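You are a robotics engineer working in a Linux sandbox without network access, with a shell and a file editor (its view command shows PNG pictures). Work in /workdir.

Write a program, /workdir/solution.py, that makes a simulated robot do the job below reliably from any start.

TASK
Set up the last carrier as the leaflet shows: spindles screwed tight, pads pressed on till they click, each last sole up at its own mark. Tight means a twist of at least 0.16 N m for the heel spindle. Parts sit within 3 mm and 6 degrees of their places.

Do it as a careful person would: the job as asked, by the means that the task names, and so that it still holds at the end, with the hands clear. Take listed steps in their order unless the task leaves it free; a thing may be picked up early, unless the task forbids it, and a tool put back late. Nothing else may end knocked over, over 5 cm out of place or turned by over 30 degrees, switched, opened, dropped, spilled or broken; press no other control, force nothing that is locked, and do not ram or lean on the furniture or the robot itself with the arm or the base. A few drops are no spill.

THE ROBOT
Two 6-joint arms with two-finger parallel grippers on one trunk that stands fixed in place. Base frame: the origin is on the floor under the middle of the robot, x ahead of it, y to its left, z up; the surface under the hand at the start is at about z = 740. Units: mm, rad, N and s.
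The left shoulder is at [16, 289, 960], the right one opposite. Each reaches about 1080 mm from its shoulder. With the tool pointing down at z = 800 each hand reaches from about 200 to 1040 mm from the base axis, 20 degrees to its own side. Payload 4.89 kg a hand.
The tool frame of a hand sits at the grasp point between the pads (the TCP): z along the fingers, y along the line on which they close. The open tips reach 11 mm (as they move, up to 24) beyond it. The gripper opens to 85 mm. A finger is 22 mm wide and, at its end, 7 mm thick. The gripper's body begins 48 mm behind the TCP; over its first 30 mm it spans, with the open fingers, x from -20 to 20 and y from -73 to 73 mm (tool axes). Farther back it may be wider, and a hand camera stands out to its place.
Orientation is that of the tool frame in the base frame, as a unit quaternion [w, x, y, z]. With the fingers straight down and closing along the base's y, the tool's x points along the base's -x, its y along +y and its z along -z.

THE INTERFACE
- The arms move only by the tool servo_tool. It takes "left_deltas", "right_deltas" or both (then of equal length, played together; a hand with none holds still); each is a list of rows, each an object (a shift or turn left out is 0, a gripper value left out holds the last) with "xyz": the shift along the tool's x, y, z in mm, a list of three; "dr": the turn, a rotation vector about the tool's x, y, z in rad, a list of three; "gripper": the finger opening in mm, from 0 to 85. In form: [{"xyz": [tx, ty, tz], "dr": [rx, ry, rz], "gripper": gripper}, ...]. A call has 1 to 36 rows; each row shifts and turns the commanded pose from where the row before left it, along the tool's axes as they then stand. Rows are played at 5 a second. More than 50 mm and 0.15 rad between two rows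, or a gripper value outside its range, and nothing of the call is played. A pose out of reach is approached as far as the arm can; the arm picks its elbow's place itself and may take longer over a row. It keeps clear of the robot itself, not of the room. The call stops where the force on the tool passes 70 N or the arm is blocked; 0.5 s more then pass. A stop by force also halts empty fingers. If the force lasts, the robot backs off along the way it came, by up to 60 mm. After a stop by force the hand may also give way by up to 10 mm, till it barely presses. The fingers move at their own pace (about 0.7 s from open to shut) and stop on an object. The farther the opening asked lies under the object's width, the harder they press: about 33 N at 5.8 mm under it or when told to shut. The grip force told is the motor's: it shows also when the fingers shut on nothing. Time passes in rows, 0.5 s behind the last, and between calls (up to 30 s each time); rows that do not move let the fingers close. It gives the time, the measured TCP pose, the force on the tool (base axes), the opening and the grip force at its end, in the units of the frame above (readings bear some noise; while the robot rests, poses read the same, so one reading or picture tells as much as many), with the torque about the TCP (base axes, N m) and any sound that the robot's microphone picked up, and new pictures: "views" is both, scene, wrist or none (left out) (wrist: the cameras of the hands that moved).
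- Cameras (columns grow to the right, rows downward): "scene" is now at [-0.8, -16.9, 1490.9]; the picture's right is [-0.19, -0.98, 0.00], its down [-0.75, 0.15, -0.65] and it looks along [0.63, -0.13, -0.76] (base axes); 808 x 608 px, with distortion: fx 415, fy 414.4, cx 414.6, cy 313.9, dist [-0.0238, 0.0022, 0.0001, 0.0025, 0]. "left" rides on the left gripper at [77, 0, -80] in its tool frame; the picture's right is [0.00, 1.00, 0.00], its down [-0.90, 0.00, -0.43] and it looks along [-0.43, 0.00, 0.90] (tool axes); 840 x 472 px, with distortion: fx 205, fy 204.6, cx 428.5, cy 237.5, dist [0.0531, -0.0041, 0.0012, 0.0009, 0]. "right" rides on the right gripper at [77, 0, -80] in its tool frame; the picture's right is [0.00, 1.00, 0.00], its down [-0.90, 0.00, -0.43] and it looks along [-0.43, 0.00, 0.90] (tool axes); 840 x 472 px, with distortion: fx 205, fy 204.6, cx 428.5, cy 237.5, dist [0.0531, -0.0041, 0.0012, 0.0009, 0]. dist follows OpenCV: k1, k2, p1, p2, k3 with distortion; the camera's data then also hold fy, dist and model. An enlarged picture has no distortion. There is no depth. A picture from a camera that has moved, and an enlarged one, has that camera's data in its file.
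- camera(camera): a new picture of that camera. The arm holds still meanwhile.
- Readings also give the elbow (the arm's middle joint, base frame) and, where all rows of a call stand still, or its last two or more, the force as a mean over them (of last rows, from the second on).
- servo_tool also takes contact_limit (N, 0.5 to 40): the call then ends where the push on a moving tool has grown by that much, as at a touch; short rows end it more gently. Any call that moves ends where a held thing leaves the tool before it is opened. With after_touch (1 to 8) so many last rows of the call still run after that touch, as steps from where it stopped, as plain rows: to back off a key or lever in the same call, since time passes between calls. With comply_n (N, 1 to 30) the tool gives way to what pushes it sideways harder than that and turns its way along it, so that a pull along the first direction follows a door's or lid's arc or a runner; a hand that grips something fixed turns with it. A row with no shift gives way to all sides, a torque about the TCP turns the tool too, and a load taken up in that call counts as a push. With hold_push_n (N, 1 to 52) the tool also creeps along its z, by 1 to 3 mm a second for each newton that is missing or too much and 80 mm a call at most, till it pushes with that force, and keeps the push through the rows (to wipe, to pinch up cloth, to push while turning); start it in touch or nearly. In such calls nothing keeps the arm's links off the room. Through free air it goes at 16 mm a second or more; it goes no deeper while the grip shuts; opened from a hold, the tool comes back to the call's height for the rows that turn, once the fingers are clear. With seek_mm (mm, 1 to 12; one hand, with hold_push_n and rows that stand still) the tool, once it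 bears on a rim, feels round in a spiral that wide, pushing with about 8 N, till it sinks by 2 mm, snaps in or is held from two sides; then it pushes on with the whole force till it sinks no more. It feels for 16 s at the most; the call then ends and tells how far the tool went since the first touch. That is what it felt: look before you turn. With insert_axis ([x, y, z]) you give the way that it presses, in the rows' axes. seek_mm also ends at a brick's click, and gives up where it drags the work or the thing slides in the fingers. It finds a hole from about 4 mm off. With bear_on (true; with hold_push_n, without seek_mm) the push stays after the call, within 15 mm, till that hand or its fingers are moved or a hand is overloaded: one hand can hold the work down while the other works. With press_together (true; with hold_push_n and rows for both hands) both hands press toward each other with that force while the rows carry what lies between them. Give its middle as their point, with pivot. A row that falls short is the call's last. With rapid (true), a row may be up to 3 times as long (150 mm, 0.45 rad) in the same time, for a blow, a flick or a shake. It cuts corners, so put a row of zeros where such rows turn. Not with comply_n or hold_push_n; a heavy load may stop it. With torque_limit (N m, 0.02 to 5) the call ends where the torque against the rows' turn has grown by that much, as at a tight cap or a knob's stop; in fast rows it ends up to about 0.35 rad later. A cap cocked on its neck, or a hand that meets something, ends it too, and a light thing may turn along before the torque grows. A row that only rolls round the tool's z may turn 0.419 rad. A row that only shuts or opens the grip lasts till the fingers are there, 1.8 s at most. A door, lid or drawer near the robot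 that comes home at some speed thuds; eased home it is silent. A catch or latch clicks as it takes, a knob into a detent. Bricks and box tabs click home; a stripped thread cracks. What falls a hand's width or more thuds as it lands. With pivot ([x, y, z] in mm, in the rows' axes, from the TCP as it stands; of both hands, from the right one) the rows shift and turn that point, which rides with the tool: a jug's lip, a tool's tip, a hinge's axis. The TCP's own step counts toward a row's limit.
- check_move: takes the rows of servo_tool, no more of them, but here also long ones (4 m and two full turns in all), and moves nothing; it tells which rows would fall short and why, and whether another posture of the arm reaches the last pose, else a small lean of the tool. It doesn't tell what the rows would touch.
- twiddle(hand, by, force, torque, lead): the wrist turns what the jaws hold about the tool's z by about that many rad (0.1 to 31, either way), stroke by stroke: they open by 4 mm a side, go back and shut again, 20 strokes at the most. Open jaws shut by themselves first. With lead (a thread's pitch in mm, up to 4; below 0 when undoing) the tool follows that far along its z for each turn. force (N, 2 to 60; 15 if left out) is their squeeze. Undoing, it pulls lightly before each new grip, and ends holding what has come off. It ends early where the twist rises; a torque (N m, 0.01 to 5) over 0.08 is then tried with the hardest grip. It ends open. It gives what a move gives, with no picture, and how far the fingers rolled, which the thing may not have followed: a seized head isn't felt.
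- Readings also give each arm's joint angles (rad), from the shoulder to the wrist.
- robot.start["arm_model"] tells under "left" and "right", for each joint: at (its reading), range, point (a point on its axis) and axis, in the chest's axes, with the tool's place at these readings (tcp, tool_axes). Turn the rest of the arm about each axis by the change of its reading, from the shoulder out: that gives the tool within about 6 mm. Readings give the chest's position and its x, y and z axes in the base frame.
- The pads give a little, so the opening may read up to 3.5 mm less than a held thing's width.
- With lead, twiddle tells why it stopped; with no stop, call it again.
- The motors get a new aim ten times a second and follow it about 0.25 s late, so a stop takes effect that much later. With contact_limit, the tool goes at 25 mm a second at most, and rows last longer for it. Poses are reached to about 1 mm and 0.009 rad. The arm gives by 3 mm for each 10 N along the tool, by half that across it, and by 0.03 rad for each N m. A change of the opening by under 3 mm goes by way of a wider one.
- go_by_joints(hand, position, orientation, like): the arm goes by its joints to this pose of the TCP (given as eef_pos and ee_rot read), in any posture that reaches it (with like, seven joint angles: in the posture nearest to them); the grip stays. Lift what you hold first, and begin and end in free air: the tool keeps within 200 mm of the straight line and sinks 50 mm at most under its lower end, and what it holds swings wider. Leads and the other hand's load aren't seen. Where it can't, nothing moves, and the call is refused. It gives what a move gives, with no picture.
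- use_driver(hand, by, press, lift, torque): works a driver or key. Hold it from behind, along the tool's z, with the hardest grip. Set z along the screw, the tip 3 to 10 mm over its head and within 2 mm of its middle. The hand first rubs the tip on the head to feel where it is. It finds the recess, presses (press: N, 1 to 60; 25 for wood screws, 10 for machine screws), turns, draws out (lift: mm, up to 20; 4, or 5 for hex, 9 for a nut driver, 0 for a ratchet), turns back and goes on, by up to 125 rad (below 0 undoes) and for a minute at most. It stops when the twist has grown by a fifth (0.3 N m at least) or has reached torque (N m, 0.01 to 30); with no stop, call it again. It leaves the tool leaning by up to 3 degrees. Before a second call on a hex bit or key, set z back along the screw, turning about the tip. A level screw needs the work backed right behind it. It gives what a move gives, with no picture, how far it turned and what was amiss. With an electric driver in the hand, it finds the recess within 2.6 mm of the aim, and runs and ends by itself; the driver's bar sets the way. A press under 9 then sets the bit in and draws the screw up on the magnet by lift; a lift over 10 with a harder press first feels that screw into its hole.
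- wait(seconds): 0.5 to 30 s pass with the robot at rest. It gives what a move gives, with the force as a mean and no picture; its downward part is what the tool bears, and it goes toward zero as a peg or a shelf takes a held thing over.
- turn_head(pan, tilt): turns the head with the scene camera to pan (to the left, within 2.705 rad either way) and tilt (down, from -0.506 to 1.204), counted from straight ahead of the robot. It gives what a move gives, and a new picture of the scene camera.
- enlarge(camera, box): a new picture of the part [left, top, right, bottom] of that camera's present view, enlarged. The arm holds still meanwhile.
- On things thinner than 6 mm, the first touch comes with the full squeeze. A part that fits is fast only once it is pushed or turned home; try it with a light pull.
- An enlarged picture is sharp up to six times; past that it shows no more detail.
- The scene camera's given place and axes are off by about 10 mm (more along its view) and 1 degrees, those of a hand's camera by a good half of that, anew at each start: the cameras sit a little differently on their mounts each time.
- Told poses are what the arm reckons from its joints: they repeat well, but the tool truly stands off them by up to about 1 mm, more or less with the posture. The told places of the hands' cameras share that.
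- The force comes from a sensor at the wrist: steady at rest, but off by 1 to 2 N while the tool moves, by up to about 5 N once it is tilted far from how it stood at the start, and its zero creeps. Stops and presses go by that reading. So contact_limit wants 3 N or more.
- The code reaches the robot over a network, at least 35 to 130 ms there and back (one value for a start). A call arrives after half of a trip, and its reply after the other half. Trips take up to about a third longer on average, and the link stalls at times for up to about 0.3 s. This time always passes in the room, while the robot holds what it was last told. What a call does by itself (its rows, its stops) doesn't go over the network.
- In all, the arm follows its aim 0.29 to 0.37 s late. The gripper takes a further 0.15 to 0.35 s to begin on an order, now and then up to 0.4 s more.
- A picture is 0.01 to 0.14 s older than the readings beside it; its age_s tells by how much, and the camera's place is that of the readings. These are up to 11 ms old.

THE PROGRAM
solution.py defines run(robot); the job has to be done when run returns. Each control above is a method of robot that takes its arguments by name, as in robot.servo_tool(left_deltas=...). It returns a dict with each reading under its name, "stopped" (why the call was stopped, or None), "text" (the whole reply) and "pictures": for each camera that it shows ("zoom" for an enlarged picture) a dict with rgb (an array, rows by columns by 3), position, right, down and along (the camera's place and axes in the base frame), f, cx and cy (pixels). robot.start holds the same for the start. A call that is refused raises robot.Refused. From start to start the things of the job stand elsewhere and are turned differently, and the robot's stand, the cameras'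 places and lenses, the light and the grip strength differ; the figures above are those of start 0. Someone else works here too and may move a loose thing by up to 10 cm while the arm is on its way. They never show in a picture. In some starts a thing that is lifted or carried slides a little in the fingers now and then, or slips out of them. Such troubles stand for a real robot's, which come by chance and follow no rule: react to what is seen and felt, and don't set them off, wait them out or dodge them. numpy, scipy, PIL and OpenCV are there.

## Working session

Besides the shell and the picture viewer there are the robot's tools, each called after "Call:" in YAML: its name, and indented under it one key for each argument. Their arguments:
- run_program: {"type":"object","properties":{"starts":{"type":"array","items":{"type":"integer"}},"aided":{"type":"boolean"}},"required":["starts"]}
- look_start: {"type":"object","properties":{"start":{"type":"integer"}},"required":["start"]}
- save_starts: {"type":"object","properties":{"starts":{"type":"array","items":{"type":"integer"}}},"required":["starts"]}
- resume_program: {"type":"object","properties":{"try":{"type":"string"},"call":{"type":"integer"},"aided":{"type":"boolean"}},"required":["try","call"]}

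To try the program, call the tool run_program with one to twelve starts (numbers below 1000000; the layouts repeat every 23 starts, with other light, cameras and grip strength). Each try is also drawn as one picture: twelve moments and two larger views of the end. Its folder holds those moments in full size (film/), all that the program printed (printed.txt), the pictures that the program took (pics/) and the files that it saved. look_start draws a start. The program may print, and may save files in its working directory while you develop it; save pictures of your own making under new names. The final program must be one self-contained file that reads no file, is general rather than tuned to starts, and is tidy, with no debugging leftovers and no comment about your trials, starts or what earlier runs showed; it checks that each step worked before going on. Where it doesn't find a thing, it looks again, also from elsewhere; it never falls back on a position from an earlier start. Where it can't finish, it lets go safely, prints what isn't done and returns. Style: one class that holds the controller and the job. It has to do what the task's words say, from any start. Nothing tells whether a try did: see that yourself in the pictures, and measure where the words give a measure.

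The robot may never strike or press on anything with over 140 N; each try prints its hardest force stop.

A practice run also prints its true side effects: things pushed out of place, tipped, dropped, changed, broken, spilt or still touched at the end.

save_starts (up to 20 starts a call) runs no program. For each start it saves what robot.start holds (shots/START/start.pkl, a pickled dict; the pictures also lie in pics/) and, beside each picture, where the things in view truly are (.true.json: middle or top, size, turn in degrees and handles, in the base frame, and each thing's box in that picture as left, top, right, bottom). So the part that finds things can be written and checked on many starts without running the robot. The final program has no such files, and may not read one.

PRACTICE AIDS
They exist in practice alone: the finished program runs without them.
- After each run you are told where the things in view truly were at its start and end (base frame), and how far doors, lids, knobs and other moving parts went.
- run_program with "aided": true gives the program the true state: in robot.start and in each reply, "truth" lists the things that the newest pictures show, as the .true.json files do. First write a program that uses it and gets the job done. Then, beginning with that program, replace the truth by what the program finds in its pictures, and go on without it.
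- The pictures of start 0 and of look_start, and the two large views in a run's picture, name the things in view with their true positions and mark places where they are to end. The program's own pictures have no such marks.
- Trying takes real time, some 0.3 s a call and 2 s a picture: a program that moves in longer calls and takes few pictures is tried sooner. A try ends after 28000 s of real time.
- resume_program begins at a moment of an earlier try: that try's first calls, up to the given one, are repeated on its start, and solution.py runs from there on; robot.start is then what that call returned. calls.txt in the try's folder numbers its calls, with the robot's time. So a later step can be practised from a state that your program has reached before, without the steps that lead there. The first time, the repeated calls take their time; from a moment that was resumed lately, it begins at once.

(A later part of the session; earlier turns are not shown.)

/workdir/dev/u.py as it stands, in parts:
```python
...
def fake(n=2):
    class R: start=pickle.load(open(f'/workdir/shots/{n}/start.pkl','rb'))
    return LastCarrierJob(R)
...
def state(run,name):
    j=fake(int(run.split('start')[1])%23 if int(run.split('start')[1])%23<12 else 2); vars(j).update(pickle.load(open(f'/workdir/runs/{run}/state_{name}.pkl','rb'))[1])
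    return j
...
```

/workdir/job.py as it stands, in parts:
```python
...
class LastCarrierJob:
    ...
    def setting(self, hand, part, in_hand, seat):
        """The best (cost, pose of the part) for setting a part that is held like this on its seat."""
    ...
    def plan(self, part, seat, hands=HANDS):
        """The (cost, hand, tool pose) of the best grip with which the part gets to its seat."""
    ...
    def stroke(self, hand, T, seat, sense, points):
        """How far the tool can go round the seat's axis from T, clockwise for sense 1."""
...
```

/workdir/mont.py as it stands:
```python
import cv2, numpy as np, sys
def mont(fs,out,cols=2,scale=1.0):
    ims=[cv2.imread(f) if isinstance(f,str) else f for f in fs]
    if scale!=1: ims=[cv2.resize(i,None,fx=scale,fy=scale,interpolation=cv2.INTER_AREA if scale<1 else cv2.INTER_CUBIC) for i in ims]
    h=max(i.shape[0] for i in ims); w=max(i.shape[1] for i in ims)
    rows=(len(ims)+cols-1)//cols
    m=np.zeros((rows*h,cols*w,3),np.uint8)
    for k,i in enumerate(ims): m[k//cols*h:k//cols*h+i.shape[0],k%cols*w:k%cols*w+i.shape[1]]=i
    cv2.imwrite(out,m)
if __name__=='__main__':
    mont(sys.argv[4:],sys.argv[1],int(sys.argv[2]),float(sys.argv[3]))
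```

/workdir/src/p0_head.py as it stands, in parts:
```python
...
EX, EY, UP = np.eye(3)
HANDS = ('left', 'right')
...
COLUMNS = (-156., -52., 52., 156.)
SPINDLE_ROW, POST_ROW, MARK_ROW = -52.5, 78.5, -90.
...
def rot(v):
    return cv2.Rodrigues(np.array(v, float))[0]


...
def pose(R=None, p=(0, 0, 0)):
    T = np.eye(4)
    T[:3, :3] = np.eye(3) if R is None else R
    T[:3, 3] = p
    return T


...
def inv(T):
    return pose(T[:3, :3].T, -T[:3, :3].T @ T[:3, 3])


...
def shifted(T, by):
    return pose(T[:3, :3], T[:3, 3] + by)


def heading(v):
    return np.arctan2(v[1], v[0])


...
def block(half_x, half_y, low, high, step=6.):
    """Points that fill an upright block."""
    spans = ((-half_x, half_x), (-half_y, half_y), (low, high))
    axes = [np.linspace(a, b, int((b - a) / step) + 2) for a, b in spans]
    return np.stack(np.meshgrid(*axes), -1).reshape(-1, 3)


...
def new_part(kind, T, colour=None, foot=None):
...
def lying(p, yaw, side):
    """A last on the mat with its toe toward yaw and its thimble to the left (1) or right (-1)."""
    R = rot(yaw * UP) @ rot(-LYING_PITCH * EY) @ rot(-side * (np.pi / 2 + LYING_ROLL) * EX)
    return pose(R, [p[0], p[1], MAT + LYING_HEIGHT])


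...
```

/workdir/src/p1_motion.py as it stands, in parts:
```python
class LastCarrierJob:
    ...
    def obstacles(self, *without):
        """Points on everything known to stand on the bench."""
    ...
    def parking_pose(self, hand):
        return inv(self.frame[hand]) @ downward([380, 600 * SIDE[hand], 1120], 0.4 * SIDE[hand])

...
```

```bash
cd /workdir/dev; cat >> u.py <<'EOF'
STANDS={0:(760,-146,-134),1:(797,-33,-135),2:(690,-68,-135),3:(832,-68,-135),5:(797,-104,-135),7:(486,490,-90),9:(726,-104,-135)}
def put(j,h,T):
    B=j.frame[h]@T; x,y,z,w=Rotation.from_matrix(B[:3,:3]).as_quat(); j.state[h+'_eef_pos']=B[:3,3]; j.state[h+'_ee_rot']=[w,x,y,z]
def bench(n,pads=((-206,-204),(-121,-204),(199,-157),(130,-177))):
    j=fake(); x,y,a=STANDS[n] if n in STANDS else n; j.frame={k:pose(rot(np.radians(a)*UP),[x,y,761]) for k in j.frame}; j.plate=np.eye(4)
    for h in HANDS: put(j,h,j.parking_pose(h))
    for x in (260,320,380,440): j.parts+=[new_part('spindle',pose(p=[-x,-182,8])),new_part('post',pose(p=[x,-182,8]))]
    j.parts+=[new_part('pad',pose(p=[*p,-12])) for p in pads]+[new_part('tag',pose(p=[0,-182.5,2]))]
    for c,f,x in (('blue','L',-410),('yellow','L',-280),('blue','R',280),('yellow','R',410)): j.parts.append(new_part('last',lying((x,4.5),np.radians(98 if f=='R' else 82),1 if f=='R' else -1),c,f))
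    j.fixtures=[block(110,18,-12,8)+[s*350,-182,0] for s in (1,-1)]+[block(28,12,-12,2)+[0,-182,0]]
    return j
def desc(T): return f'tilt {np.arccos(-T[2,2].clip(-1,1)):.2f} yaw {np.degrees(heading(-T[:3,0])):.0f}'
EOF
cat > t3.py <<'EOF'
from u import *
import time
for n in (3,0,7):
    j=bench(n); t=time.time()
    for kind,row,z in (('spindle',SPINDLE_ROW,0),('post',POST_ROW,0),('pad',POST_ROW,63),('tag',-100,16)):
        for x in (COLUMNS if kind!='tag' else (0,)):
            seat=pose(p=[x,row,z]); free=[p for p in j.parts if p.kind==kind and not p.placed]
            pl=[j.plan(p,seat) for p in free]; k=int(np.argmin([p[0] for p in pl])); c,h,T=pl[k]; p=free[k]
            if h is None: print(n,kind,x,'NONE'); continue
            c2,g=j.setting(h,p,inv(T)@p.pose,seat); S=g@inv(p.pose)@T
            print(n,kind,x,np.array([p[0] for p in pl]),h,p.pose[:2,3],desc(T),'->',desc(S),j.stroke(h,shifted(S,10*UP),seat,1,j.obstacles(p)) if kind=='spindle' else '',f'{time.time()-t:.0f}s'); p.pose=seat; p.placed=True
EOF
python3 t3.py
```

```text
3 spindle -156.0 [0.62 0.62 1.52 1.85] left [-260. -182.] tilt 0.00 yaw 180 -> tilt 0.00 yaw -90 5.55 5s
3 spindle -52.0 [0.41 0.75 1.51] left [-320. -182.] tilt 0.00 yaw 180 -> tilt 0.00 yaw -105 5.25 9s
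3 spindle 52.0 [0.67 1.19] left [-380. -182.] tilt 0.12 yaw 120 -> tilt 0.12 yaw -105 5.3999999999999995 13s
3 spindle 156.0 [1.11] left [-440. -182.] tilt 0.25 yaw -75 -> tilt 0.25 yaw -105 5.55 15s
3 post -156.0 [1.53 1.53 1.62 1.62] right [ 260. -182.] tilt 0.55 yaw 60 -> tilt 0.55 yaw 165  21s
3 post -52.0 [0.61 0.63 0.7 ] right [ 320. -182.] tilt 0.12 yaw 180 -> tilt 0.12 yaw 165  26s
3 post 52.0 [0.27 0.42] right [ 380. -182.] tilt 0.00 yaw 180 -> tilt 0.00 yaw 165  28s
3 post 156.0 [0.41] right [ 440. -182.] tilt 0.00 yaw 165 -> tilt 0.00 yaw 165  29s
3 pad -156.0 [1.5  1.5  1.49 1.49] right [ 130. -177.] tilt 0.55 yaw 180 -> tilt 0.55 yaw 165  34s
3 pad -52.0 [1.28 0.68 0.66] right [ 199. -157.] tilt 0.12 yaw 180 -> tilt 0.12 yaw 150  37s
3 pad 52.0 [1.1  0.53] right [-121. -204.] tilt 0.12 yaw -165 -> tilt 0.12 yaw 165  39s
3 pad 156.0 [1.09] left [-206. -204.] tilt 0.25 yaw 135 -> tilt 0.25 yaw 90  40s
3 tag 0 [0.28] right [   0.  -182.5] tilt 0.00 yaw 180 -> tilt 0.00 yaw 180  40s
0 spindle -156.0 [0.37 0.37 0.37 0.37] left [-260. -182.] tilt 0.00 yaw 180 -> tilt 0.00 yaw -105 5.3999999999999995 5s
0 spindle -52.0 [0.37 0.37 0.37] left [-320. -182.] tilt 0.00 yaw 180 -> tilt 0.00 yaw -105 5.3999999999999995 8s
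0 spindle 52.0 [0.41 0.41] left [-380. -182.] tilt 0.00 yaw 180 -> tilt 0.00 yaw -105 5.55 11s
0 spindle 156.0 [0.37] left [-440. -182.] tilt 0.00 yaw 180 -> tilt 0.00 yaw -120 5.3999999999999995 12s
0 post -156.0 [0.61 0.66 0.8  0.93] right [ 260. -182.] tilt 0.12 yaw -135 -> tilt 0.12 yaw 150  18s
0 post -52.0 [0.38 0.53 0.81] right [ 320. -182.] tilt 0.00 yaw 165 -> tilt 0.00 yaw 165  22s
0 post 52.0 [0.52 0.8 ] right [ 380. -182.] tilt 0.00 yaw 165 -> tilt 0.00 yaw 165  24s
0 post 156.0 [0.8] right [ 440. -182.] tilt 0.12 yaw 150 -> tilt 0.12 yaw 165  25s
0 pad -156.0 [0.67 0.67 0.66 0.66] right [ 130. -177.] tilt 0.12 yaw 180 -> tilt 0.12 yaw 150  30s
0 pad -52.0 [0.32 0.28 0.27] right [ 199. -157.] tilt 0.00 yaw 180 -> tilt 0.00 yaw 165  34s
0 pad 52.0 [0.31 0.27] right [-121. -204.] tilt 0.00 yaw -165 -> tilt 0.00 yaw 165  37s
0 pad 156.0 [0.31] right [-206. -204.] tilt 0.00 yaw -165 -> tilt 0.00 yaw 165  38s
0 tag 0 [0.27] right [   0.  -182.5] tilt 0.00 yaw 180 -> tilt 0.00 yaw 180  38s
7 spindle -156.0 [0.4  0.33 0.33 0.33] left [-440. -182.] tilt 0.00 yaw 180 -> tilt 0.00 yaw -75 5.3999999999999995 5s
7 spindle -52.0 [0.52 0.45 0.45] left [-380. -182.] tilt 0.00 yaw 180 -> tilt 0.00 yaw -90 5.3999999999999995 11s
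7 spindle 52.0 [0.57 0.5 ] left [-320. -182.] tilt 0.00 yaw 180 -> tilt 0.00 yaw -105 5.3999999999999995 15s
7 spindle 156.0 [0.55] left [-260. -182.] tilt 0.00 yaw 180 -> tilt 0.00 yaw -120 5.3999999999999995 17s
7 post -156.0 [0.72 0.46 0.35 0.26] left [ 440. -182.] tilt 0.00 yaw 30 -> tilt 0.00 yaw 105  23s
7 post -52.0 [0.72 0.47 0.35] left [ 380. -182.] tilt 0.00 yaw 30 -> tilt 0.00 yaw 90  27s
7 post 52.0 [0.72 0.47] left [ 320. -182.] tilt 0.00 yaw 45 -> tilt 0.00 yaw 75  29s
7 post 156.0 [0.52] right [ 260. -182.] tilt 0.00 yaw 180 -> tilt 0.00 yaw 165  30s
7 pad -156.0 [0.48 0.79 0.81 1.05] left [-206. -204.] tilt 0.00 yaw 135 -> tilt 0.00 yaw 105  33s
7 pad -52.0 [0.79 0.81 1.05] left [-121. -204.] tilt 0.12 yaw 135 -> tilt 0.12 yaw 90  36s
7 pad 52.0 [0.81 1.05] left [ 199. -157.] tilt 0.12 yaw 30 -> tilt 0.12 yaw 75  38s
7 pad 156.0 [0.54] right [ 130. -177.] tilt 0.12 yaw 180 -> tilt 0.12 yaw 165  39s
7 tag 0 [1.09] right [   0.  -182.5] tilt 0.25 yaw 180 -> tilt 0.25 yaw 180  39s
```

Call:
run_program:
  starts: [3,0,7]
  aided: true

```text
start 3: the program crashed; ended at 561 s after 240 calls; force stops 0; side effects: carrier post0 is still touched; picture: runs/013_start3/film.png
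truly, at the start (base frame, mm): carrier plate middle [832.0, -68.0, 763.0], turned -135.0 degrees; toe post middle [519.0, -123.0, 799.0], turned -135.0 degrees; left-foot yellow last middle [1033.0, 127.0, 779.0], turned -53.0 degrees; toe post middle [477.0, -166.0, 799.0], turned -135.0 degrees; right-foot yellow last middle [545.0, -362.0, 779.0], turned -37.0 degrees; toe post middle [434.0, -208.0, 799.0], turned -135.0 degrees; left-foot blue last middle [1125.0, 218.0, 779.0], turned -53.0 degrees; toe post middle [392.0, -250.0, 799.0], turned -135.0 degrees; right-foot blue last middle [637.0, -269.0, 779.0], turned -37.0 degrees; lot tag middle [703.0, 61.0, 774.0], turned -135.0 degrees; heel spindle middle [1014.0, 372.0, 800.0], turned -135.0 degrees; toe pad middle [868.0, 189.0, 757.0], turned -20.0 degrees; heel spindle middle [972.0, 329.0, 800.0], turned -135.0 degrees; toe pad middle [728.0, 114.0, 757.0], turned -30.0 degrees; heel spindle middle [929.0, 287.0, 800.0], turned -135.0 degrees; toe pad middle [663.0, 22.0, 757.0], turned 76.0 degrees
truly, at the end (base frame, mm): carrier plate middle [831.0, -68.0, 763.0], turned -135.0 degrees; toe post middle [850.0, -162.0, 816.0], turned -150.0 degrees; left-foot yellow last middle [1033.0, 127.0, 779.0], turned -53.0 degrees; toe post middle [477.0, -166.0, 799.0], turned -135.0 degrees; right-foot yellow last middle [545.0, -362.0, 779.0], turned -37.0 degrees; toe post middle [434.0, -208.0, 799.0], turned -135.0 degrees; left-foot blue last middle [1125.0, 218.0, 779.0], turned -53.0 degrees; toe post middle [1065.0, -99.0, 750.0], turned -82.0 degrees; right-foot blue last middle [637.0, -269.0, 779.0], turned -37.0 degrees; lot tag middle [703.0, 61.0, 774.0], turned -135.0 degrees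; heel spindle middle [1014.0, 372.0, 800.0], turned -135.0 degrees; toe pad middle [868.0, 189.0, 757.0], turned -20.0 degrees; heel spindle middle [972.0, 329.0, 800.0], turned -135.0 degrees; toe pad middle [823.0, -196.0, 771.0], turned -28.0 degrees; heel spindle middle [758.0, -68.0, 792.0], turned -53.0 degrees; toe pad middle [663.0, 22.0, 757.0], turned 76.0 degrees
[array([831.46, -68.74, 763.12]), array([832.8 , -69.66, 760.8 ])]
17 [('yellow', 'L', np.float64(0.4)), ('yellow', 'R', np.float64(0.61)), ('blue', 'L', np.float64(0.41)), ('blue', 'R', np.float64(0.63))]
saved survey 44 t 131.2
saved s(-156,) 106 t 278.9
saved s(52,) 187 t 437.7
p (-156,) FAILED the left arm was stopped: stopped in row 22 (left hand): the held thing left the tool; the commanded pose is now the measured one
saved p(52,) 215 t 511.3
d (-156,) FAILED its post is missing
d (52,) FAILED the pad did not click
Traceback (most recent call last):
  File "solution.py", line 1313, in run
    try: step(*args); j.save(name + str(args))
         ~~~~^^^^^^^
  File "solution.py", line 1242, in set_pad
    self.press_pad(hand, part)
    ~~~~~~~~~~~~~~^^^^^^^^^^^^
  File "solution.py", line 1261, in press_pad
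    raise RuntimeError('the pad did not click')
RuntimeError: the pad did not click

During handling of the above exception, another exception occurred:

Traceback (most recent call last):
  File "solution.py", line 1318, in run
    j.rise(h, 40)
    ~~~~~~^^^^^^^
  File "solution.py", line 476, in rise
    self.move(hand, shifted(T, max(heights, default=0) * UP), step=step)
    ~~~~~~~~~^^^^^^^^^^^^^^^^^^^^^^^^^^^^^^^^^^^^^^^^^^^^^^^^^^^^^^^^^^^
  File "solution.py", line 417, in move
    raise RuntimeError(f'the {hand} arm did not get to its goal')
RuntimeError: the right arm did not get to its goal

start 0: the program ran to its end; ended at 730 s after 353 calls; force stops 0; side effects: none; picture: runs/013_start0/film.png
truly, at the start (base frame, mm): carrier plate middle [760.0, -146.0, 763.0], turned -134.0 degrees; toe post middle [448.0, -204.0, 799.0], turned -134.0 degrees; left-foot yellow last middle [960.0, 51.0, 779.0], turned -52.0 degrees; toe post middle [406.0, -247.0, 799.0], turned -134.0 degrees; right-foot yellow last middle [476.0, -442.0, 779.0], turned -37.0 degrees; toe post middle [364.0, -290.0, 799.0], turned -134.0 degrees; left-foot blue last middle [1050.0, 144.0, 779.0], turned -52.0 degrees; toe post middle [322.0, -333.0, 799.0], turned -134.0 degrees; right-foot blue last middle [567.0, -349.0, 779.0], turned -37.0 degrees; lot tag middle [630.0, -18.0, 774.0], turned -134.0 degrees; heel spindle middle [938.0, 296.0, 800.0], turned -134.0 degrees; toe pad middle [760.0, 144.0, 757.0], turned 146.0 degrees; heel spindle middle [896.0, 253.0, 800.0], turned -134.0 degrees; toe pad middle [699.0, 83.0, 757.0], turned -12.0 degrees; heel spindle middle [854.0, 210.0, 800.0], turned -134.0 degrees; toe pad middle [488.0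, -103.0, 754.0], turned -82.0 degrees
truly, at the end (base frame, mm): carrier plate middle [759.0, -146.0, 763.0], turned -134.0 degrees; toe post middle [849.0, -54.0, 773.0], turned -107.0 degrees; left-foot yellow last middle [959.0, 51.0, 779.0], turned -52.0 degrees; toe post middle [843.0, -301.0, 750.0], turned -47.0 degrees; right-foot yellow last middle [476.0, -442.0, 779.0], turned -37.0 degrees; toe post middle [364.0, -290.0, 799.0], turned -134.0 degrees; left-foot blue last middle [1050.0, 144.0, 779.0], turned -52.0 degrees; toe post middle [322.0, -333.0, 799.0], turned -134.0 degrees; right-foot blue last middle [567.0, -349.0, 779.0], turned -37.0 degrees; lot tag middle [689.0, -72.0, 800.0], turned -134.0 degrees; heel spindle middle [686.0, -147.0, 792.0], turned -60.0 degrees; toe pad middle [759.0, 144.0, 757.0], turned 146.0 degrees; heel spindle middle [896.0, 253.0, 800.0], turned -134.0 degrees; toe pad middle [894.0, -124.0, 771.0], turned -52.0 degrees; heel spindle middle [854.0, 210.0, 800.0], turned -134.0 degrees; toe pad middle [488.0, -103.0, 754.0], turned -82.0 degrees
[array([ 759.39, -145.48,  761.4 ]), array([ 760.14, -147.14,  760.64])]
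17 [('yellow', 'L', np.float64(0.39)), ('yellow', 'R', np.float64(0.61)), ('blue', 'L', np.float64(0.41)), ('blue', 'R', np.float64(0.66))]
saved survey 44 t 129.8
saved s(-156,) 119 t 302.3
saved s(52,) 186 t 436.1
saved p(-156,) 209 t 488.9
p (52,) FAILED the post does not go in
d (-156,) FAILED the pad did not click
d (52,) FAILED its post is missing
t () FAILED the tag does not go in
wall 1478.3987383842468

start 7: the program crashed; ended at 614 s after 272 calls; force stops 0; side effects: none; picture: runs/013_start7/film.png
truly, at the start (base frame, mm): carrier plate middle [486.0, 490.0, 763.0], turned -90.0 degrees; toe post middle [304.0, 230.0, 799.0], turned -90.0 degrees; left-foot yellow last middle [491.0, 770.0, 779.0], turned -8.0 degrees; toe post middle [304.0, 170.0, 799.0], turned -90.0 degrees; right-foot yellow last middle [491.0, 80.0, 779.0], turned 8.0 degrees; toe post middle [304.0, 110.0, 799.0], turned -90.0 degrees; left-foot blue last middle [491.0, 900.0, 779.0], turned -8.0 degrees; toe post middle [304.0, 50.0, 799.0], turned -90.0 degrees; right-foot blue last middle [491.0, 210.0, 779.0], turned 8.0 degrees; lot tag middle [304.0, 490.0, 774.0], turned -90.0 degrees; heel spindle middle [304.0, 930.0, 800.0], turned -90.0 degrees; toe pad middle [290.0, 649.0, 757.0], turned -64.0 degrees; heel spindle middle [304.0, 870.0, 800.0], turned -90.0 degrees; toe pad middle [285.0, 597.0, 757.0], turned 175.0 degrees; heel spindle middle [304.0, 810.0, 800.0], turned -90.0 degrees; toe pad middle [289.0, 353.0, 757.0], turned -36.0 degrees
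truly, at the end (base frame, mm): carrier plate middle [486.0, 490.0, 763.0], turned -90.0 degrees; toe post middle [304.0, 230.0, 799.0], turned -90.0 degrees; left-foot yellow last middle [491.0, 771.0, 779.0], turned -8.0 degrees; toe post middle [304.0, 170.0, 799.0], turned -90.0 degrees; right-foot yellow last middle [491.0, 80.0, 779.0], turned 8.0 degrees; toe post middle [565.0, 438.0, 791.0], turned -43.0 degrees; left-foot blue last middle [491.0, 900.0, 779.0], turned -8.0 degrees; toe post middle [520.0, 644.0, 773.0], turned -89.0 degrees; right-foot blue last middle [491.0, 210.0, 779.0], turned 8.0 degrees; lot tag middle [304.0, 490.0, 774.0], turned -90.0 degrees; heel spindle middle [433.0, 646.0, 792.0], turned -133.0 degrees; toe pad middle [621.0, 666.0, 764.0], turned -68.0 degrees; heel spindle middle [304.0, 870.0, 800.0], turned -90.0 degrees; toe pad middle [285.0, 597.0, 757.0], turned 175.0 degrees; heel spindle middle [433.0, 438.0, 792.0], turned -130.0 degrees; toe pad middle [289.0, 353.0, 757.0], turned -36.0 degrees
[array([486.7 , 490.63, 761.92]), array([485.67, 490.99, 761.64])]
17 [('yellow', 'L', np.float64(0.39)), ('yellow', 'R', np.float64(0.6)), ('blue', 'L', np.float64(0.42)), ('blue', 'R', np.float64(0.65))]
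saved survey 51 t 141.4
saved s(-156,) 123 t 298.6
saved s(52,) 186 t 428.9
saved p(-156,) 202 t 467.6
saved p(52,) 218 t 503.4
d (-156,) FAILED the pad did not click
d (52,) FAILED no way to grip the pad
t () FAILED the right arm did not get to its goal
Traceback (most recent call last):
  File "solution.py", line 1313, in run
    try: step(*args); j.save(name + str(args))
         ~~~~^^^^^^^
  File "solution.py", line 1265, in set_tag
    hand, part = self.fetch('tag', shifted(slot.pose, SLOT_TOP * UP))
                 ~~~~~~~~~~^^^^^^^^^^^^^^^^^^^^^^^^^^^^^^^^^^^^^^^^^^
  File "solution.py", line 1106, in fetch
    return self.pick(part, lambda hands: self.plan(part, seat, hands)), part
           ~~~~~~~~~^^^^^^^^^^^^^^^^^^^^^^^^^^^^^^^^^^^^^^^^^^^^^^^^^^
  File "solution.py", line 991, in pick
    self.move(hand, shifted(T, min(self.tcp(hand)[2, 3] - T[2, 3], 60) * UP), shifted(T, 30 * UP), step=25)
    ~~~~~~~~~^^^^^^^^^^^^^^^^^^^^^^^^^^^^^^^^^^^^^^^^^^^^^^^^^^^^^^^^^^^^^^^^^^^^^^^^^^^^^^^^^^^^^^^^^^^^^^
  File "solution.py", line 417, in move
    raise RuntimeError(f'the {hand} arm did not get to its goal')
RuntimeError: the right arm did not get to its goal

During handling of the above exception, another exception occurred:

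Traceback (most recent call last):
  File "solution.py", line 1318, in run
    j.rise(h, 40)
    ~~~~~~^^^^^^^
  File "solution.py", line 476, in rise
    self.move(hand, shifted(T, max(heights, default=0) * UP), step=step)
    ~~~~~~~~~^^^^^^^^^^^^^^^^^^^^^^^^^^^^^^^^^^^^^^^^^^^^^^^^^^^^^^^^^^^
  File "solution.py", line 417, in move
    raise RuntimeError(f'the {hand} arm did not get to its goal')
RuntimeError: the left arm did not get to its goal
```

```bash
cd /workdir; sed -n '/SAVED survey/,/SAVED s(-156/p' runs/013_start3/log.txt | cut -c1-210 | sed 's/<module>\///; s/stopped in row/STOP/; s/(left hand): //' | head -72
```

```text
  131.2 SAVED survey at call 44
  154.5 45 park/travel/move r 11  [695.25  55.43 358.  ] F [ 0.8 -0.1 -0.2] Mz 0.02 w 85.1 0.1 right joints allow a turn about the tool's z of: [3.491, -2.443]
  159.3 46 pick/travel/move l 20  [-260.43 -181.56  123.28] F [-0.6 -0.5  0.5] Mz 0.02 w 42.2 0.0 left joints allow a turn about the tool's z of: [3.84, -2.094]
  159.3 47 look left fetch/pick
  159.3   fit settle spindle 0.72 [-259.93 -182.46    8.  ] moved [-0.58 -0.08 -0.  ] [-0.  0. -0.]
  161.4 48 fetch/pick/move l 6  [-259.8  -182.48   68.08] F [-0.8  0.   1.3] Mz 0.03 w 42.2 0.0 left joints allow a turn about the tool's z of: [3.84, -2.094]
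  163.7 49 fetch/pick/feel l 8 {'contact_limit': 7} [-260.08 -182.48   36.98] F [-0.6 -0.6  0.2] Mz 0.01 w 42.2 0.1 left joints allow a turn about the tool's z of: [3.84, -2.094]
  165.1 50 fetch/pick/move l 3  [-259.66 -182.62   38.28] F [-1.1 -0.4  0.8] Mz 0.01 w 42.2 0.0 left joints allow a turn about the tool's z of: [3.84, -2.094]
  166.8 51 pick/take/fingers l 2  [-259.59 -182.55   38.38] F [-0.9  0.3  1.1] Mz 0.03 w 28.1 43.0 left joints allow a turn about the tool's z of: [3.84, -2.094]
  169.0 52 take/rise/move l 7  [-259.51 -182.9    73.38] F [-0.7 -0.4 -1.4] Mz 0.01 w 28.1 42.6 left joints allow a turn about the tool's z of: [3.84, -2.094]
  172.8 53 line_up/travel/move l 14  [-156.05  -71.68   75.88] F [-1.1 -0.6 -1. ] Mz 0.02 w 28.1 43.0 left joints allow a turn about the tool's z of: [5.585, -0.349]
  172.8 54 look left set_spindle/line_up
  172.8   fit check_hold spindle 0.86 [-155.65  -72.02   45.66] moved [ 0.39 -0.64  0.06] [0.01 0.   0.  ]
  172.8   fit line_up hole 1.00 [-155.61  -52.83   -0.  ] moved [ 0.39 -0.33 -0.  ] [ 0. -0. -0.]
  174.5 55 set_spindle/line_up/move l 4  [-156.12  -51.96   55.78] F [-0.2 -0.3 -0.4] Mz 0.04 w 28.1 43.3 left joints allow a turn about the tool's z of: [5.585, -0.349]
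  176.0 56 set_spindle/line_up/move l 4  [-156.4   -51.82   44.48] F [-0.2  0.2 -1. ] Mz 0.02 w 28.1 43.2 left joints allow a turn about the tool's z of: [5.585, -0.349]
  177.4 57 set_spindle/engage/move l 3  [-155.63  -52.59   43.18] F [-0.2  0.4 -1.3] Mz 0.04 w 28.1 42.8 left joints allow a turn about the tool's z of: [5.585, -0.349]
  178.7 58 set_spindle/engage/lifting_force l 3  [-155.63  -52.59   43.08] F [-0.1  0.4 -0.9] Mz 0.03 w 28.1 42.6 left joints allow a turn about the tool's z of: [5.585, -0.349]
  180.1 59 set_spindle/engage/feel l 6 {'contact_limit': 4} [-155.49  -52.31   42.28] F [-0.8  0.8  1.1] Mz 0.03 w 28.1 43.0 left joints allow a turn about the tool's z of: [5.585, -0.349] STOP 4 (lef
  183.9 60 run/set_spindle/engage l 15  [-156.48  -51.74   38.48] F [-2.1 -0.4 -5.1] Mz 0.04 w 28.1 42.4 left joints allow a turn about the tool's z of: [0.0, -5.934]
  185.3 61 run/set_spindle/engage l 3  [-156.48  -51.74   38.48] F [ -1.1  -0.7 -12.8] Mz 0.01 w 28.1 42.7 left joints allow a turn about the tool's z of: [0.0, -5.934]
  186.6 62 set_spindle/engage/lifting_force l 3  [-156.48  -51.74   38.48] F [ -0.9  -1.  -13.6] Mz 0.03 w 28.1 42.7 left joints allow a turn about the tool's z of: [0.0, -5.934]
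  187.8 63 run/set_spindle/engage l 2  [-156.48  -51.74   38.48] F [-1.  -0.1 -9.3] Mz 0.05 w 28.1 42.6 left joints allow a turn about the tool's z of: [0.0, -5.934]
  190.2 64 set_spindle/let_go/fingers l 2  [-156.48  -51.74   38.38] F [-0.4 -1.  -0.3] Mz 0.02 w 42.2 0.1 left joints allow a turn about the tool's z of: [0.0, -5.934]
  194.0 65 set_spindle/screw_home/wind_back l 14  [-155.49  -52.59   41.18] F [-0.4 -0.2  0.8] Mz 0.01 w 42.2 0.1 left joints allow a turn about the tool's z of: [5.585, -0.349]
  195.3 66 set_spindle/screw_home/move l 3  [-155.77  -52.03   38.08] F [-0.6 -0.2  0.1] Mz 0.04 w 42.2 0.1 left joints allow a turn about the tool's z of: [5.585, -0.349]
  196.9 67 set_spindle/screw_home/fingers l 2  [-156.19  -52.03   38.28] F [-0.9 -0.9  0.6] Mz 0.04 w 28.1 20.3 left joints allow a turn about the tool's z of: [5.585, -0.349]
  200.7 68 run/set_spindle/screw_home l 14 {'torque_limit': 0.1} [-156.76  -52.03   36.78] F [-4.9  0.4  1.4] Mz 0.03 w 28.1 20.4 left joints allow a turn about the tool's z of: [0.0, -5.934]
  202.7 69 set_spindle/screw_home/fingers l 2  [-156.76  -52.03   36.88] F [-0.8 -0.2  1.1] Mz 0.01 w 37.2 0.1 left joints allow a turn about the tool's z of: [0.0, -5.934]
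  206.2 70 set_spindle/screw_home/wind_back l 14  [-156.33  -52.03   36.68] F [-1.1 -0.4  0.2] Mz 0.02 w 37.2 0.1 left joints allow a turn about the tool's z of: [5.585, -0.349]
  207.6 71 set_spindle/screw_home/move l 3  [-155.56  -52.81   36.68] F [-0.1  0.1 -0.2] Mz 0.01 w 37.2 0.1 left joints allow a turn about the tool's z of: [5.585, -0.349]
  209.1 72 set_spindle/screw_home/fingers l 2  [-156.12  -52.81   36.78] F [-1.7 -0.4  0.2] Mz 0.03 w 27.7 17.1 left joints allow a turn about the tool's z of: [5.585, -0.349]
  212.7 73 run/set_spindle/screw_home l 14 {'torque_limit': 0.1} [-156.05  -52.73   35.48] F [-1.6 -0.3  0.3] Mz 0.05 w 27.7 16.9 left joints allow a turn about the tool's z of: [0.0, -5.934]
  214.4 74 set_spindle/screw_home/fingers l 2  [-155.27  -52.24   35.48] F [-1.1 -0.7  0.6] Mz 0.03 w 37.2 0.0 left joints allow a turn about the tool's z of: [0.0, -5.934]
  218.1 75 set_spindle/screw_home/wind_back l 14  [-155.49  -52.88   35.28] F [-0.1 -0.4  0.6] Mz 0.0 w 37.2 0.1 left joints allow a turn about the tool's z of: [5.585, -0.349]
  219.4 76 set_spindle/screw_home/move l 3  [-155.77  -52.17   34.98] F [-0.4 -0.6  1.3] Mz 0.03 w 37.2 0.0 left joints allow a turn about the tool's z of: [5.585, -0.349]
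  221.0 77 set_spindle/screw_home/fingers l 2  [-156.19  -52.17   35.08] F [-0.8 -0.3  1.4] Mz 0.03 w 27.7 16.0 left joints allow a turn about the tool's z of: [5.585, -0.349]
  224.5 78 run/set_spindle/screw_home l 14 {'torque_limit': 0.1} [-156.55  -52.24   33.78] F [-3.2 -2.8  0.6] Mz 0.05 w 27.7 16.0 left joints allow a turn about the tool's z of: [0.0, -5.934]
  226.1 79 set_spindle/screw_home/fingers l 2  [-156.12  -52.81   33.78] F [-1.7 -0.5  0.4] Mz 0.01 w 37.2 0.1 left joints allow a turn about the tool's z of: [0.0, -5.934]
  229.6 80 set_spindle/screw_home/wind_back l 14  [-156.12  -52.66   33.88] F [-0.6  0.4  1.1] Mz 0.03 w 37.2 0.1 left joints allow a turn about the tool's z of: [5.585, -0.349]
  231.0 81 set_spindle/screw_home/move l 3  [-156.12  -52.66   33.88] F [-0.3 -0.2  0.1] Mz 0.03 w 37.2 0.0 left joints allow a turn about the tool's z of: [5.585, -0.349]
  232.5 82 set_spindle/screw_home/fingers l 2  [-156.19  -52.17   33.98] F [-2.8  0.9  0.9] Mz 0.01 w 27.7 16.5 left joints allow a turn about the tool's z of: [5.585, -0.349]
  236.4 83 run/set_spindle/screw_home l 14 {'torque_limit': 0.1} [-156.69  -52.24   32.78] F [-3.8  1.1  1. ] Mz 0.06 w 27.7 16.3 left joints allow a turn about the tool's z of: [0.0, -5.934]
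  238.4 84 set_spindle/screw_home/fingers l 2  [-156.69  -52.24   32.78] F [-0.6 -0.5  0.4] Mz 0.04 w 37.2 0.1 left joints allow a turn about the tool's z of: [0.0, -5.934]
  242.0 85 set_spindle/screw_home/wind_back l 14  [-155.13  -52.52   31.68] F [-0.5 -0.4  0.7] Mz 0.01 w 37.2 0.1 left joints allow a turn about the tool's z of: [5.585, -0.349]
  243.3 86 set_spindle/screw_home/move l 3  [-156.55  -52.24   33.48] F [-0.7 -0.1  0.6] Mz 0.02 w 37.2 0.1 left joints allow a turn about the tool's z of: [5.585, -0.349]
  244.9 87 set_spindle/screw_home/fingers l 2  [-156.4   -52.24   33.48] F [ 0.2 -0.5  1. ] Mz 0.02 w 27.7 16.1 left joints allow a turn about the tool's z of: [5.585, -0.349]
  249.6 88 run/set_spindle/screw_home l 14 {'torque_limit': 0.1} [-156.62  -52.31   31.98] F [-0.4  0.1  1.2] Mz 0.03 w 27.7 16.5 left joints allow a turn about the tool's z of: [0.0, -5.934]
  251.0 89 set_spindle/screw_home/fingers l 2  [-156.62  -52.31   31.98] F [-0.3 -0.2  0.5] Mz 0.0 w 37.2 0.0 left joints allow a turn about the tool's z of: [0.0, -5.934]
  254.5 90 set_spindle/screw_home/wind_back l 14  [-156.19  -52.45   31.98] F [-0.5  0.8  0.6] Mz 0.02 w 37.2 0.1 left joints allow a turn about the tool's z of: [5.585, -0.349]
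  255.8 91 set_spindle/screw_home/move l 3  [-156.12  -52.52   32.18] F [-1.7  0.1  1.1] Mz 0.02 w 37.2 0.0 left joints allow a turn about the tool's z of: [5.585, -0.349]
  257.4 92 set_spindle/screw_home/fingers l 2  [-156.19  -52.45   32.18] F [-1.6  0.   1. ] Mz 0.02 w 28.1 16.5 left joints allow a turn about the tool's z of: [5.585, -0.349]
  261.0 93 run/set_spindle/screw_home l 14 {'torque_limit': 0.1} [-156.05  -52.73   31.08] F [-1.3 -0.2  0.8] Mz -0.23 w 27.7 16.8 left joints allow a turn about the tool's z of: [0.349, -5.585] STOP 
  262.4 94 set_spindle/screw_home/fingers l 2  [-156.05  -52.73   31.18] F [-1.  -0.3  0.8] Mz 0.03 w 37.2 0.0 left joints allow a turn about the tool's z of: [0.349, -5.585]
  266.0 95 set_spindle/screw_home/wind_back l 13  [-156.19  -52.45   31.18] F [-0.4 -0.4  1.2] Mz 0.01 w 37.2 0.1 left joints allow a turn about the tool's z of: [5.585, -0.349]
  267.3 96 set_spindle/screw_home/move l 3  [-156.12  -52.52   31.18] F [-0.3 -0.1  0.7] Mz 0.01 w 37.2 0.2 left joints allow a turn about the tool's z of: [5.585, -0.349]
  268.5 97 set_spindle/screw_home/tighten l 1  [-156.12  -52.52   31.18] F [-0.3 -0.1  0.6] Mz 0.01 w 37.2 0.0 left joints allow a turn about the tool's z of: [5.585, -0.349]
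  269.5 98 set_spindle/screw_home/tighten l 1  [-156.12  -52.52   31.18] F [-0.3 -0.2  0.7] Mz 0.02 w 37.2 0.1 left joints allow a turn about the tool's z of: [5.585, -0.349]
  270.4 99 set_spindle/screw_home/tighten l 1  [-156.12  -52.52   31.18] F [-0.3 -0.2  0.8] Mz 0.02 w 37.2 0.1 left joints allow a turn about the tool's z of: [5.585, -0.349]
  272.2 100 screw_home/tighten/fingers l 2  [-156.19  -53.3    30.88] F [-1.9 -1.3  1.2] Mz 0.02 w 28.1 42.7 left joints allow a turn about the tool's z of: [5.585, -0.349]
  273.3 101 set_spindle/screw_home/tighten l 2  [-156.19  -53.3    30.88] F [-3.3 -1.8  0.8] Mz 0.27 w 28.1 42.8 left joints allow a turn about the tool's z of: [5.585, -0.349]
  274.4 102 set_spindle/screw_home/tighten l 2  [-156.19  -53.3    30.88] F [-3.2 -2.5 -0.2] Mz 0.3 w 28.1 42.7 left joints allow a turn about the tool's z of: [5.585, -0.524]
  275.6 103 set_spindle/screw_home/tighten l 2  [-156.19  -53.3    30.88] F [-2.4 -2.4  0.5] Mz 0.31 w 28.1 42.6 left joints allow a turn about the tool's z of: [5.585, -0.524]
  277.1 104 screw_home/tighten/fingers l 2  [-155.7   -52.66   30.88] F [-1.2 -0.8  0.4] Mz 0.03 w 36.9 0.1 left joints allow a turn about the tool's z of: [5.585, -0.524]
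  278.9 105 confirm/rise/move l 5  [-155.84  -52.24   96.48] F [-0.5 -0.9  1.1] Mz 0.01 w 36.9 0.1 left joints allow a turn about the tool's z of: [5.585, -0.524]
  278.9 106 look left set_spindle/confirm
  278.9   fit confirm spindle 0.67 [-155.38  -53.06   -0.  ] moved [ 0.46 -0.51 -0.  ] [-0.  0.  0.]
  278.9 SAVED s(-156,) at call 106
```

```bash
cd /workdir; sed -n '/SAVED s(52/,$p' runs/013_start3/log.txt | cut -c1-200 | sed 's/<module>\///; s/stopped in row/STOP/; s/(left hand): //; s/(right hand): //' | awk '!/fit settle pad/ || ++c<3' | head -80
```

```text
  437.7 SAVED s(52,) at call 187
  450.1 188 pick/travel/move l 13  [ 441.16 -181.77  121.18] F [-1.2 -1.6  0.9] Mz -0.02 w 36.9 0.1 left joints allow a turn about the tool's z of: [5.411, -0.524]
  450.1 189 look left fetch/pick
  450.1   fit settle post 0.80 [ 441.69 -181.94    8.  ] moved [ 2.32  0.43 -0.  ] [-0.  0.  0.]
  451.9 190 fetch/pick/move l 5  [ 444.2  -180.85   86.48] F [-1. -1.  1.] Mz 0.01 w 36.9 0.0 left joints allow a turn about the tool's z of: [5.411, -0.524]
  454.3 191 fetch/pick/feel l 8 {'contact_limit': 7} [ 444.06 -180.71   56.28] F [-0.2 -1.3  1.2] Mz -0.04 w 36.9 0.1 left joints allow a turn about the tool's z of: [5.411, -0.524]
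  455.6 192 fetch/pick/move l 3  [ 445.19 -180.15   56.38] F [-0.5 -1.5  0.8] Mz -0.08 w 36.9 0.0 left joints allow a turn about the tool's z of: [5.411, -0.524]
  457.2 193 pick/take/fingers l 2  [ 445.19 -180.01   55.38] F [-0.5 -1.5  1.4] Mz -0.05 w 19.8 42.7 left joints allow a turn about the tool's z of: [5.411, -0.524]
  459.3 194 take/rise/move l 7  [ 444.98 -180.08   91.78] F [-0.5 -1.7 -0.2] Mz -0.06 w 19.8 42.8 left joints allow a turn about the tool's z of: [5.411, -0.524]
  465.0 195 line_up/travel/move l 22  [-155.68   73.34   92.18] F [-1.6 -1.7  2.9] Mz -0.14 w 7.6 0.0 left joints allow a turn about the tool's z of: [2.793, -3.142] heard: thud STOP 22 (lef
  465.0 FAILED the left arm was stopped: STOP 22 the held thing left the tool; the commanded pose is now the measured one
  466.8 196 run/let_go/fingers l 2  [-155.68   73.34   92.18] F [-1.7 -2.2  3.1] Mz -0.13 w 36.5 0.1 left joints allow a turn about the tool's z of: [2.793, -3.142]
  468.3 197 run/rise/move l 4  [-155.9    73.27  132.58] F [-1.6 -1.6  2. ] Mz -0.16 w 36.5 0.1 left joints allow a turn about the tool's z of: [2.793, -3.142]
  469.9 198 run/rise/move r 4  [695.32  55.22 398.  ] F [ 0.3 -0.4  0.2] Mz -0.02 w 85.1 0.1 right joints allow a turn about the tool's z of: [3.491, -2.443]
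  483.4 199 park/travel/move l 28  [-153.44 -791.66  356.48] F [-0.2 -0.5  0.6] Mz 0.02 w 36.5 0.0 left joints allow a turn about the tool's z of: [2.443, -3.491]
  487.5 200 pick/travel/move r 17  [ 259.39 -182.5   120.9 ] F [-0.3 -0.4  0.4] Mz -0.01 w 36.5 0.1 right joints allow a turn about the tool's z of: [3.491, -2.443]
  487.5 201 look right fetch/pick
  487.5   fit settle post 0.83 [ 260.63 -183.59    8.  ] moved [ 1.31 -1.3  -0.  ] [-0.  0. -0.]
  489.4 202 fetch/pick/move r 5  [ 260.38 -183.49   86.5 ] F [ 0.1 -0.2  0.4] Mz 0.02 w 36.5 0.0 right joints allow a turn about the tool's z of: [3.491, -2.443]
  491.7 203 fetch/pick/feel r 8 {'contact_limit': 7} [ 260.31 -183.7    57.  ] F [ 0.1 -0.4  0.6] Mz 0.01 w 36.5 0.0 right joints allow a turn about the tool's z of: [3.491, -2.443]
  493.1 204 fetch/pick/move r 3  [ 260.31 -183.7    56.9 ] F [ 0.3 -0.1  0.4] Mz 0.01 w 36.5 0.1 right joints allow a turn about the tool's z of: [3.491, -2.443]
  494.8 205 pick/take/fingers r 2  [ 260.38 -183.77   56.9 ] F [ 0.4 -0.2  0.4] Mz 0.01 w 20.1 42.7 right joints allow a turn about the tool's z of: [3.491, -2.443]
  497.0 206 take/rise/move r 7  [ 260.45 -183.84   92.9 ] F [ 0.9 -0.5 -1.6] Mz -0.01 w 20.1 42.2 right joints allow a turn about the tool's z of: [3.491, -2.443]
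  500.0 207 line_up/travel/move r 11  [33.71 84.63 95.9 ] F [ 0.1 -0.  -0.9] Mz 0.0 w 20.1 43.1 right joints allow a turn about the tool's z of: [3.316, -2.618]
  500.0 208 look right set_post/line_up
  500.0   fit check_hold post 0.77 [33.37 84.87 47.01] moved [-0.21  0.08  0.01] [0.   0.02 0.  ]
  500.0   fit line_up hole 1.00 [52.   77.57  0.  ] moved [-0.   -0.93  0.  ] [0. 0. 0.]
  501.6 209 set_post/line_up/move r 4  [50.96 77.68 75.9 ] F [ 0.1  0.  -1.2] Mz 0.01 w 20.1 42.8 right joints allow a turn about the tool's z of: [3.316, -2.618]
  503.4 210 set_post/line_up/move r 5  [52.16 77.61 63.9 ] F [ 0.1 -0.2 -1. ] Mz 0.01 w 20.1 42.4 right joints allow a turn about the tool's z of: [3.316, -2.618]
  504.7 211 set_post/insert/move r 3  [52.09 77.26 62.4 ] F [ 0.  -0.1 -0.8] Mz 0.01 w 20.1 42.9 right joints allow a turn about the tool's z of: [3.316, -2.618]
  507.8 212 set_post/insert/feel r 9 {'contact_limit': 9} [51.66 77.82 49.3 ] F [ 0.8 -0.4  0.7] Mz 0.02 w 20.1 42.5 right joints allow a turn about the tool's z of: [3.316, -2.618] STOP 9 (
  509.5 213 set_post/let_go/fingers r 2  [50.89 77.19 49.3 ] F [0.7 0.2 0.6] Mz 0.0 w 36.1 0.1 right joints allow a turn about the tool's z of: [3.316, -2.618]
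  511.3 214 confirm/rise/move r 5  [ 51.03  77.33 113.9 ] F [ 0.6 -0.3  0. ] Mz -0.01 w 36.1 0.0 right joints allow a turn about the tool's z of: [3.316, -2.618]
  511.3 215 look right set_post/confirm
  511.3   fit confirm post 0.79 [52.63 77.91 -0.  ] moved [ 0.63  0.34 -0.  ] [0. 0. 0.]
  511.3 SAVED p(52,) at call 215
  511.3 FAILED its post is missing
  512.9 216 run/rise/move l 4  [-152.81 -792.16  396.58] F [-0.3 -0.8  0.5] Mz 0.03 w 36.5 0.0 left joints allow a turn about the tool's z of: [2.443, -3.491]
  514.5 217 run/rise/move r 4  [ 50.89  77.75 153.9 ] F [ 0.4 -0.3  0.4] Mz 0.0 w 36.1 0.1 right joints allow a turn about the tool's z of: [3.316, -2.618]
  521.9 218 park/travel/move l 3  [-154.36 -791.59  357.28] F [-1.3 -0.2  0.4] Mz 0.0 w 36.5 0.1 left joints allow a turn about the tool's z of: [2.443, -3.491]
  524.7 219 pick/travel/move r 10  [ -53.39 -201.86  121.1 ] F [ 0.5 -0.1  0.4] Mz 0.0 w 44.1 0.0 right joints allow a turn about the tool's z of: [3.316, -2.793]
  524.7 220 look right fetch/pick
  524.7   fit settle pad 0.95 [ -53.69 -202.85  -12.  ] moved [-0.93 -0.66 -0.  ] [ 0. -0. -0.]
  526.7 221 fetch/pick/move r 6  [ -53.81 -202.71   44.3 ] F [ 0.1 -0.   0.5] Mz 0.0 w 44.1 0.1 right joints allow a turn about the tool's z of: [3.316, -2.793]
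  529.1 222 fetch/pick/feel r 8 {'contact_limit': 7} [ -54.09 -202.71   15.2 ] F [0.4 0.3 0.4] Mz 0.02 w 44.1 0.2 right joints allow a turn about the tool's z of: [3.316, -2.793]
  530.4 223 fetch/pick/move r 3  [ -54.02 -202.49   14.2 ] F [ 0.3 -0.2  0.6] Mz 0.0 w 44.1 0.0 right joints allow a turn about the tool's z of: [3.316, -2.793]
  532.0 224 pick/take/fingers r 2  [ -52.89 -202.64   14.1 ] F [ 0.5 -0.3  0.5] Mz 0.01 w 30.0 43.1 right joints allow a turn about the tool's z of: [3.316, -2.793]
  533.9 225 take/rise/move r 6  [ -53.1  -203.13   38.8 ] F [ 0.3 -0.1 -0.4] Mz 0.0 w 30.0 43.1 right joints allow a turn about the tool's z of: [3.316, -2.793]
  537.0 226 line_up/travel/move r 11  [ 32.65  83.29 132.2 ] F [ 0.5 -0.   0.2] Mz -0.01 w 30.0 42.8 right joints allow a turn about the tool's z of: [3.316, -2.618]
  537.0 227 look right set_pad/line_up
  537.0   fit check_hold pad 0.55 [ 33.    83.08 105.96] moved [ 0.07 -0.03 -0.04] [ 0.  0. -0.]
  537.0   fit check_hold pad 0.86 [ 31.01  83.68 102.4 ] moved [-2.07  0.61 -3.6 ] [-0.   -0.01  0.  ]
  537.0   fit check_hold pad 0.88 [ 30.7   83.77 102.16] moved [-1.21  0.39 -3.89] [-0.07 -0.24  0.  ]
  537.0   fit check_hold pad 0.86 [ 31.34  83.57 102.68] moved [-2.89  0.82 -3.55] [ 0.06  0.22 -0.  ]
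  537.0   fit check_hold pad 0.88 [ 29.98  83.99 101.32] moved [-2.94  0.9   1.32] [ 0.  0. -0.]
  537.0   fit check_hold pad 0.83 [ 25.99  85.05 101.41] moved [-1.52  0.5   0.26] [ 0.06  0.22 -0.  ]
  537.0   fit check_hold pad 0.88 [ 30.13  83.95 101.38] moved [-3.93  1.17  1.16] [ 0.06  0.24 -0.  ]
  537.0   fit check_hold pad 0.75 [24.98 85.27 99.61] moved [-3.85  1.1   4.64] [ 0.12  0.44 -0.  ]
  537.0   fit check_hold pad 0.77 [ 24.94  85.29 100.08] moved [-2.51  0.75  4.91] [ 0.06  0.23 -0.  ]
  537.0   fit check_hold pad 0.89 [ 28.87  84.3  100.08] moved [-5.    1.49  5.85] [ 0.07  0.25 -0.  ]
  537.0   fit check_hold pad 0.88 [ 30.4   83.87 101.76] moved [ 2.21 -0.52 -4.24] [-0.   -0.01 -0.  ]
  537.0   fit check_hold pad 0.88 [ 29.91  84.01 101.33] moved [ 2.92 -0.69 -4.73] [-0.06 -0.23  0.  ]
  537.0   fit check_hold pad 0.35 [ 32.76  83.16 105.64] moved [ 0.2  -0.05 -1.24] [-0.03 -0.11  0.  ]
  537.0   fit check_hold pad 0.88 [ 29.38  84.16 100.68] moved [ 1.35 -0.24  0.68] [ 0.    0.01 -0.  ]
  537.0   fit check_hold pad 0.90 [ 29.06  84.26 100.44] moved [ 2.21 -0.47  0.38] [-0.06 -0.22  0.  ]
  537.0   fit check_hold pad 0.88 [ 29.73  84.07 100.97] moved [ 0.54 -0.03  0.74] [ 0.06  0.24 -0.  ]
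  537.0   fit check_hold pad 0.89 [28.13 84.49 99.42] moved [0.29 0.06 5.41] [ 0.01  0.03 -0.  ]
  537.0   fit check_hold pad 0.61 [24.76 85.31 97.49] moved [0.13 0.01 3.12] [ 0.    0.01 -0.  ]
  537.0   fit check_hold pad 0.89 [28.48 84.4  99.66] moved [-0.54  0.28  5.43] [ 0.07  0.26 -0.  ]
  537.0   fit check_hold pad 0.71 [ 29.18  84.17 101.79] moved [-6.89  1.9  -4.37] [ 0.05  0.18 -0.  ]
  537.0   fit check_hold pad 0.84 [ 27.44  84.69 103.47] moved [-4.91  1.42 -3.68] [ 0.06  0.22 -0.  ]
  537.0   fit check_hold pad 0.85 [ 31.89  83.4  103.24] moved [-7.23  1.96 -2.99] [ 0.06  0.21 -0.  ]
  537.0   fit check_hold pad 0.81 [ 26.38  84.96 101.46] moved [-7.21  2.04  0.45] [ 0.12  0.45 -0.  ]
  537.0   fit check_hold pad 0.86 [ 26.28  84.99 101.87] moved [-6.02  1.73  0.7 ] [ 0.06  0.23 -0.  ]
  537.0   fit check_hold pad 0.71 [27.53 84.64 99.83] moved [-9.53  2.66 -0.56] [ 0.11  0.43 -0.  ]
  537.0   fit check_hold pad 0.78 [ 25.25  85.22 100.07] moved [-8.28  2.31  5.04] [ 0.12  0.45 -0.  ]
  537.0   fit check_hold pad 0.80 [ 25.24  85.23 100.58] moved [-6.98  1.97  5.38] [ 0.06  0.24 -0.  ]
  537.0   fit check_hold pad 0.19 [37.64 81.8  95.23] moved [-2.96  0.8   0.83] [ 0.02  0.06 -0.  ]
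  537.0   fit line_up post 0.93 [52.47 78.01 -0.  ] moved [-0.15  0.09 -0.  ] [0. 0. 0.]
  539.0 228 set_pad/line_up/move r 4  [ 55.41  77.04 118.8 ] F [-0.1  0.1  0.2] Mz -0.01 w 30.0 42.7 right joints allow a turn about the tool's z of: [3.316, -2.618]
```

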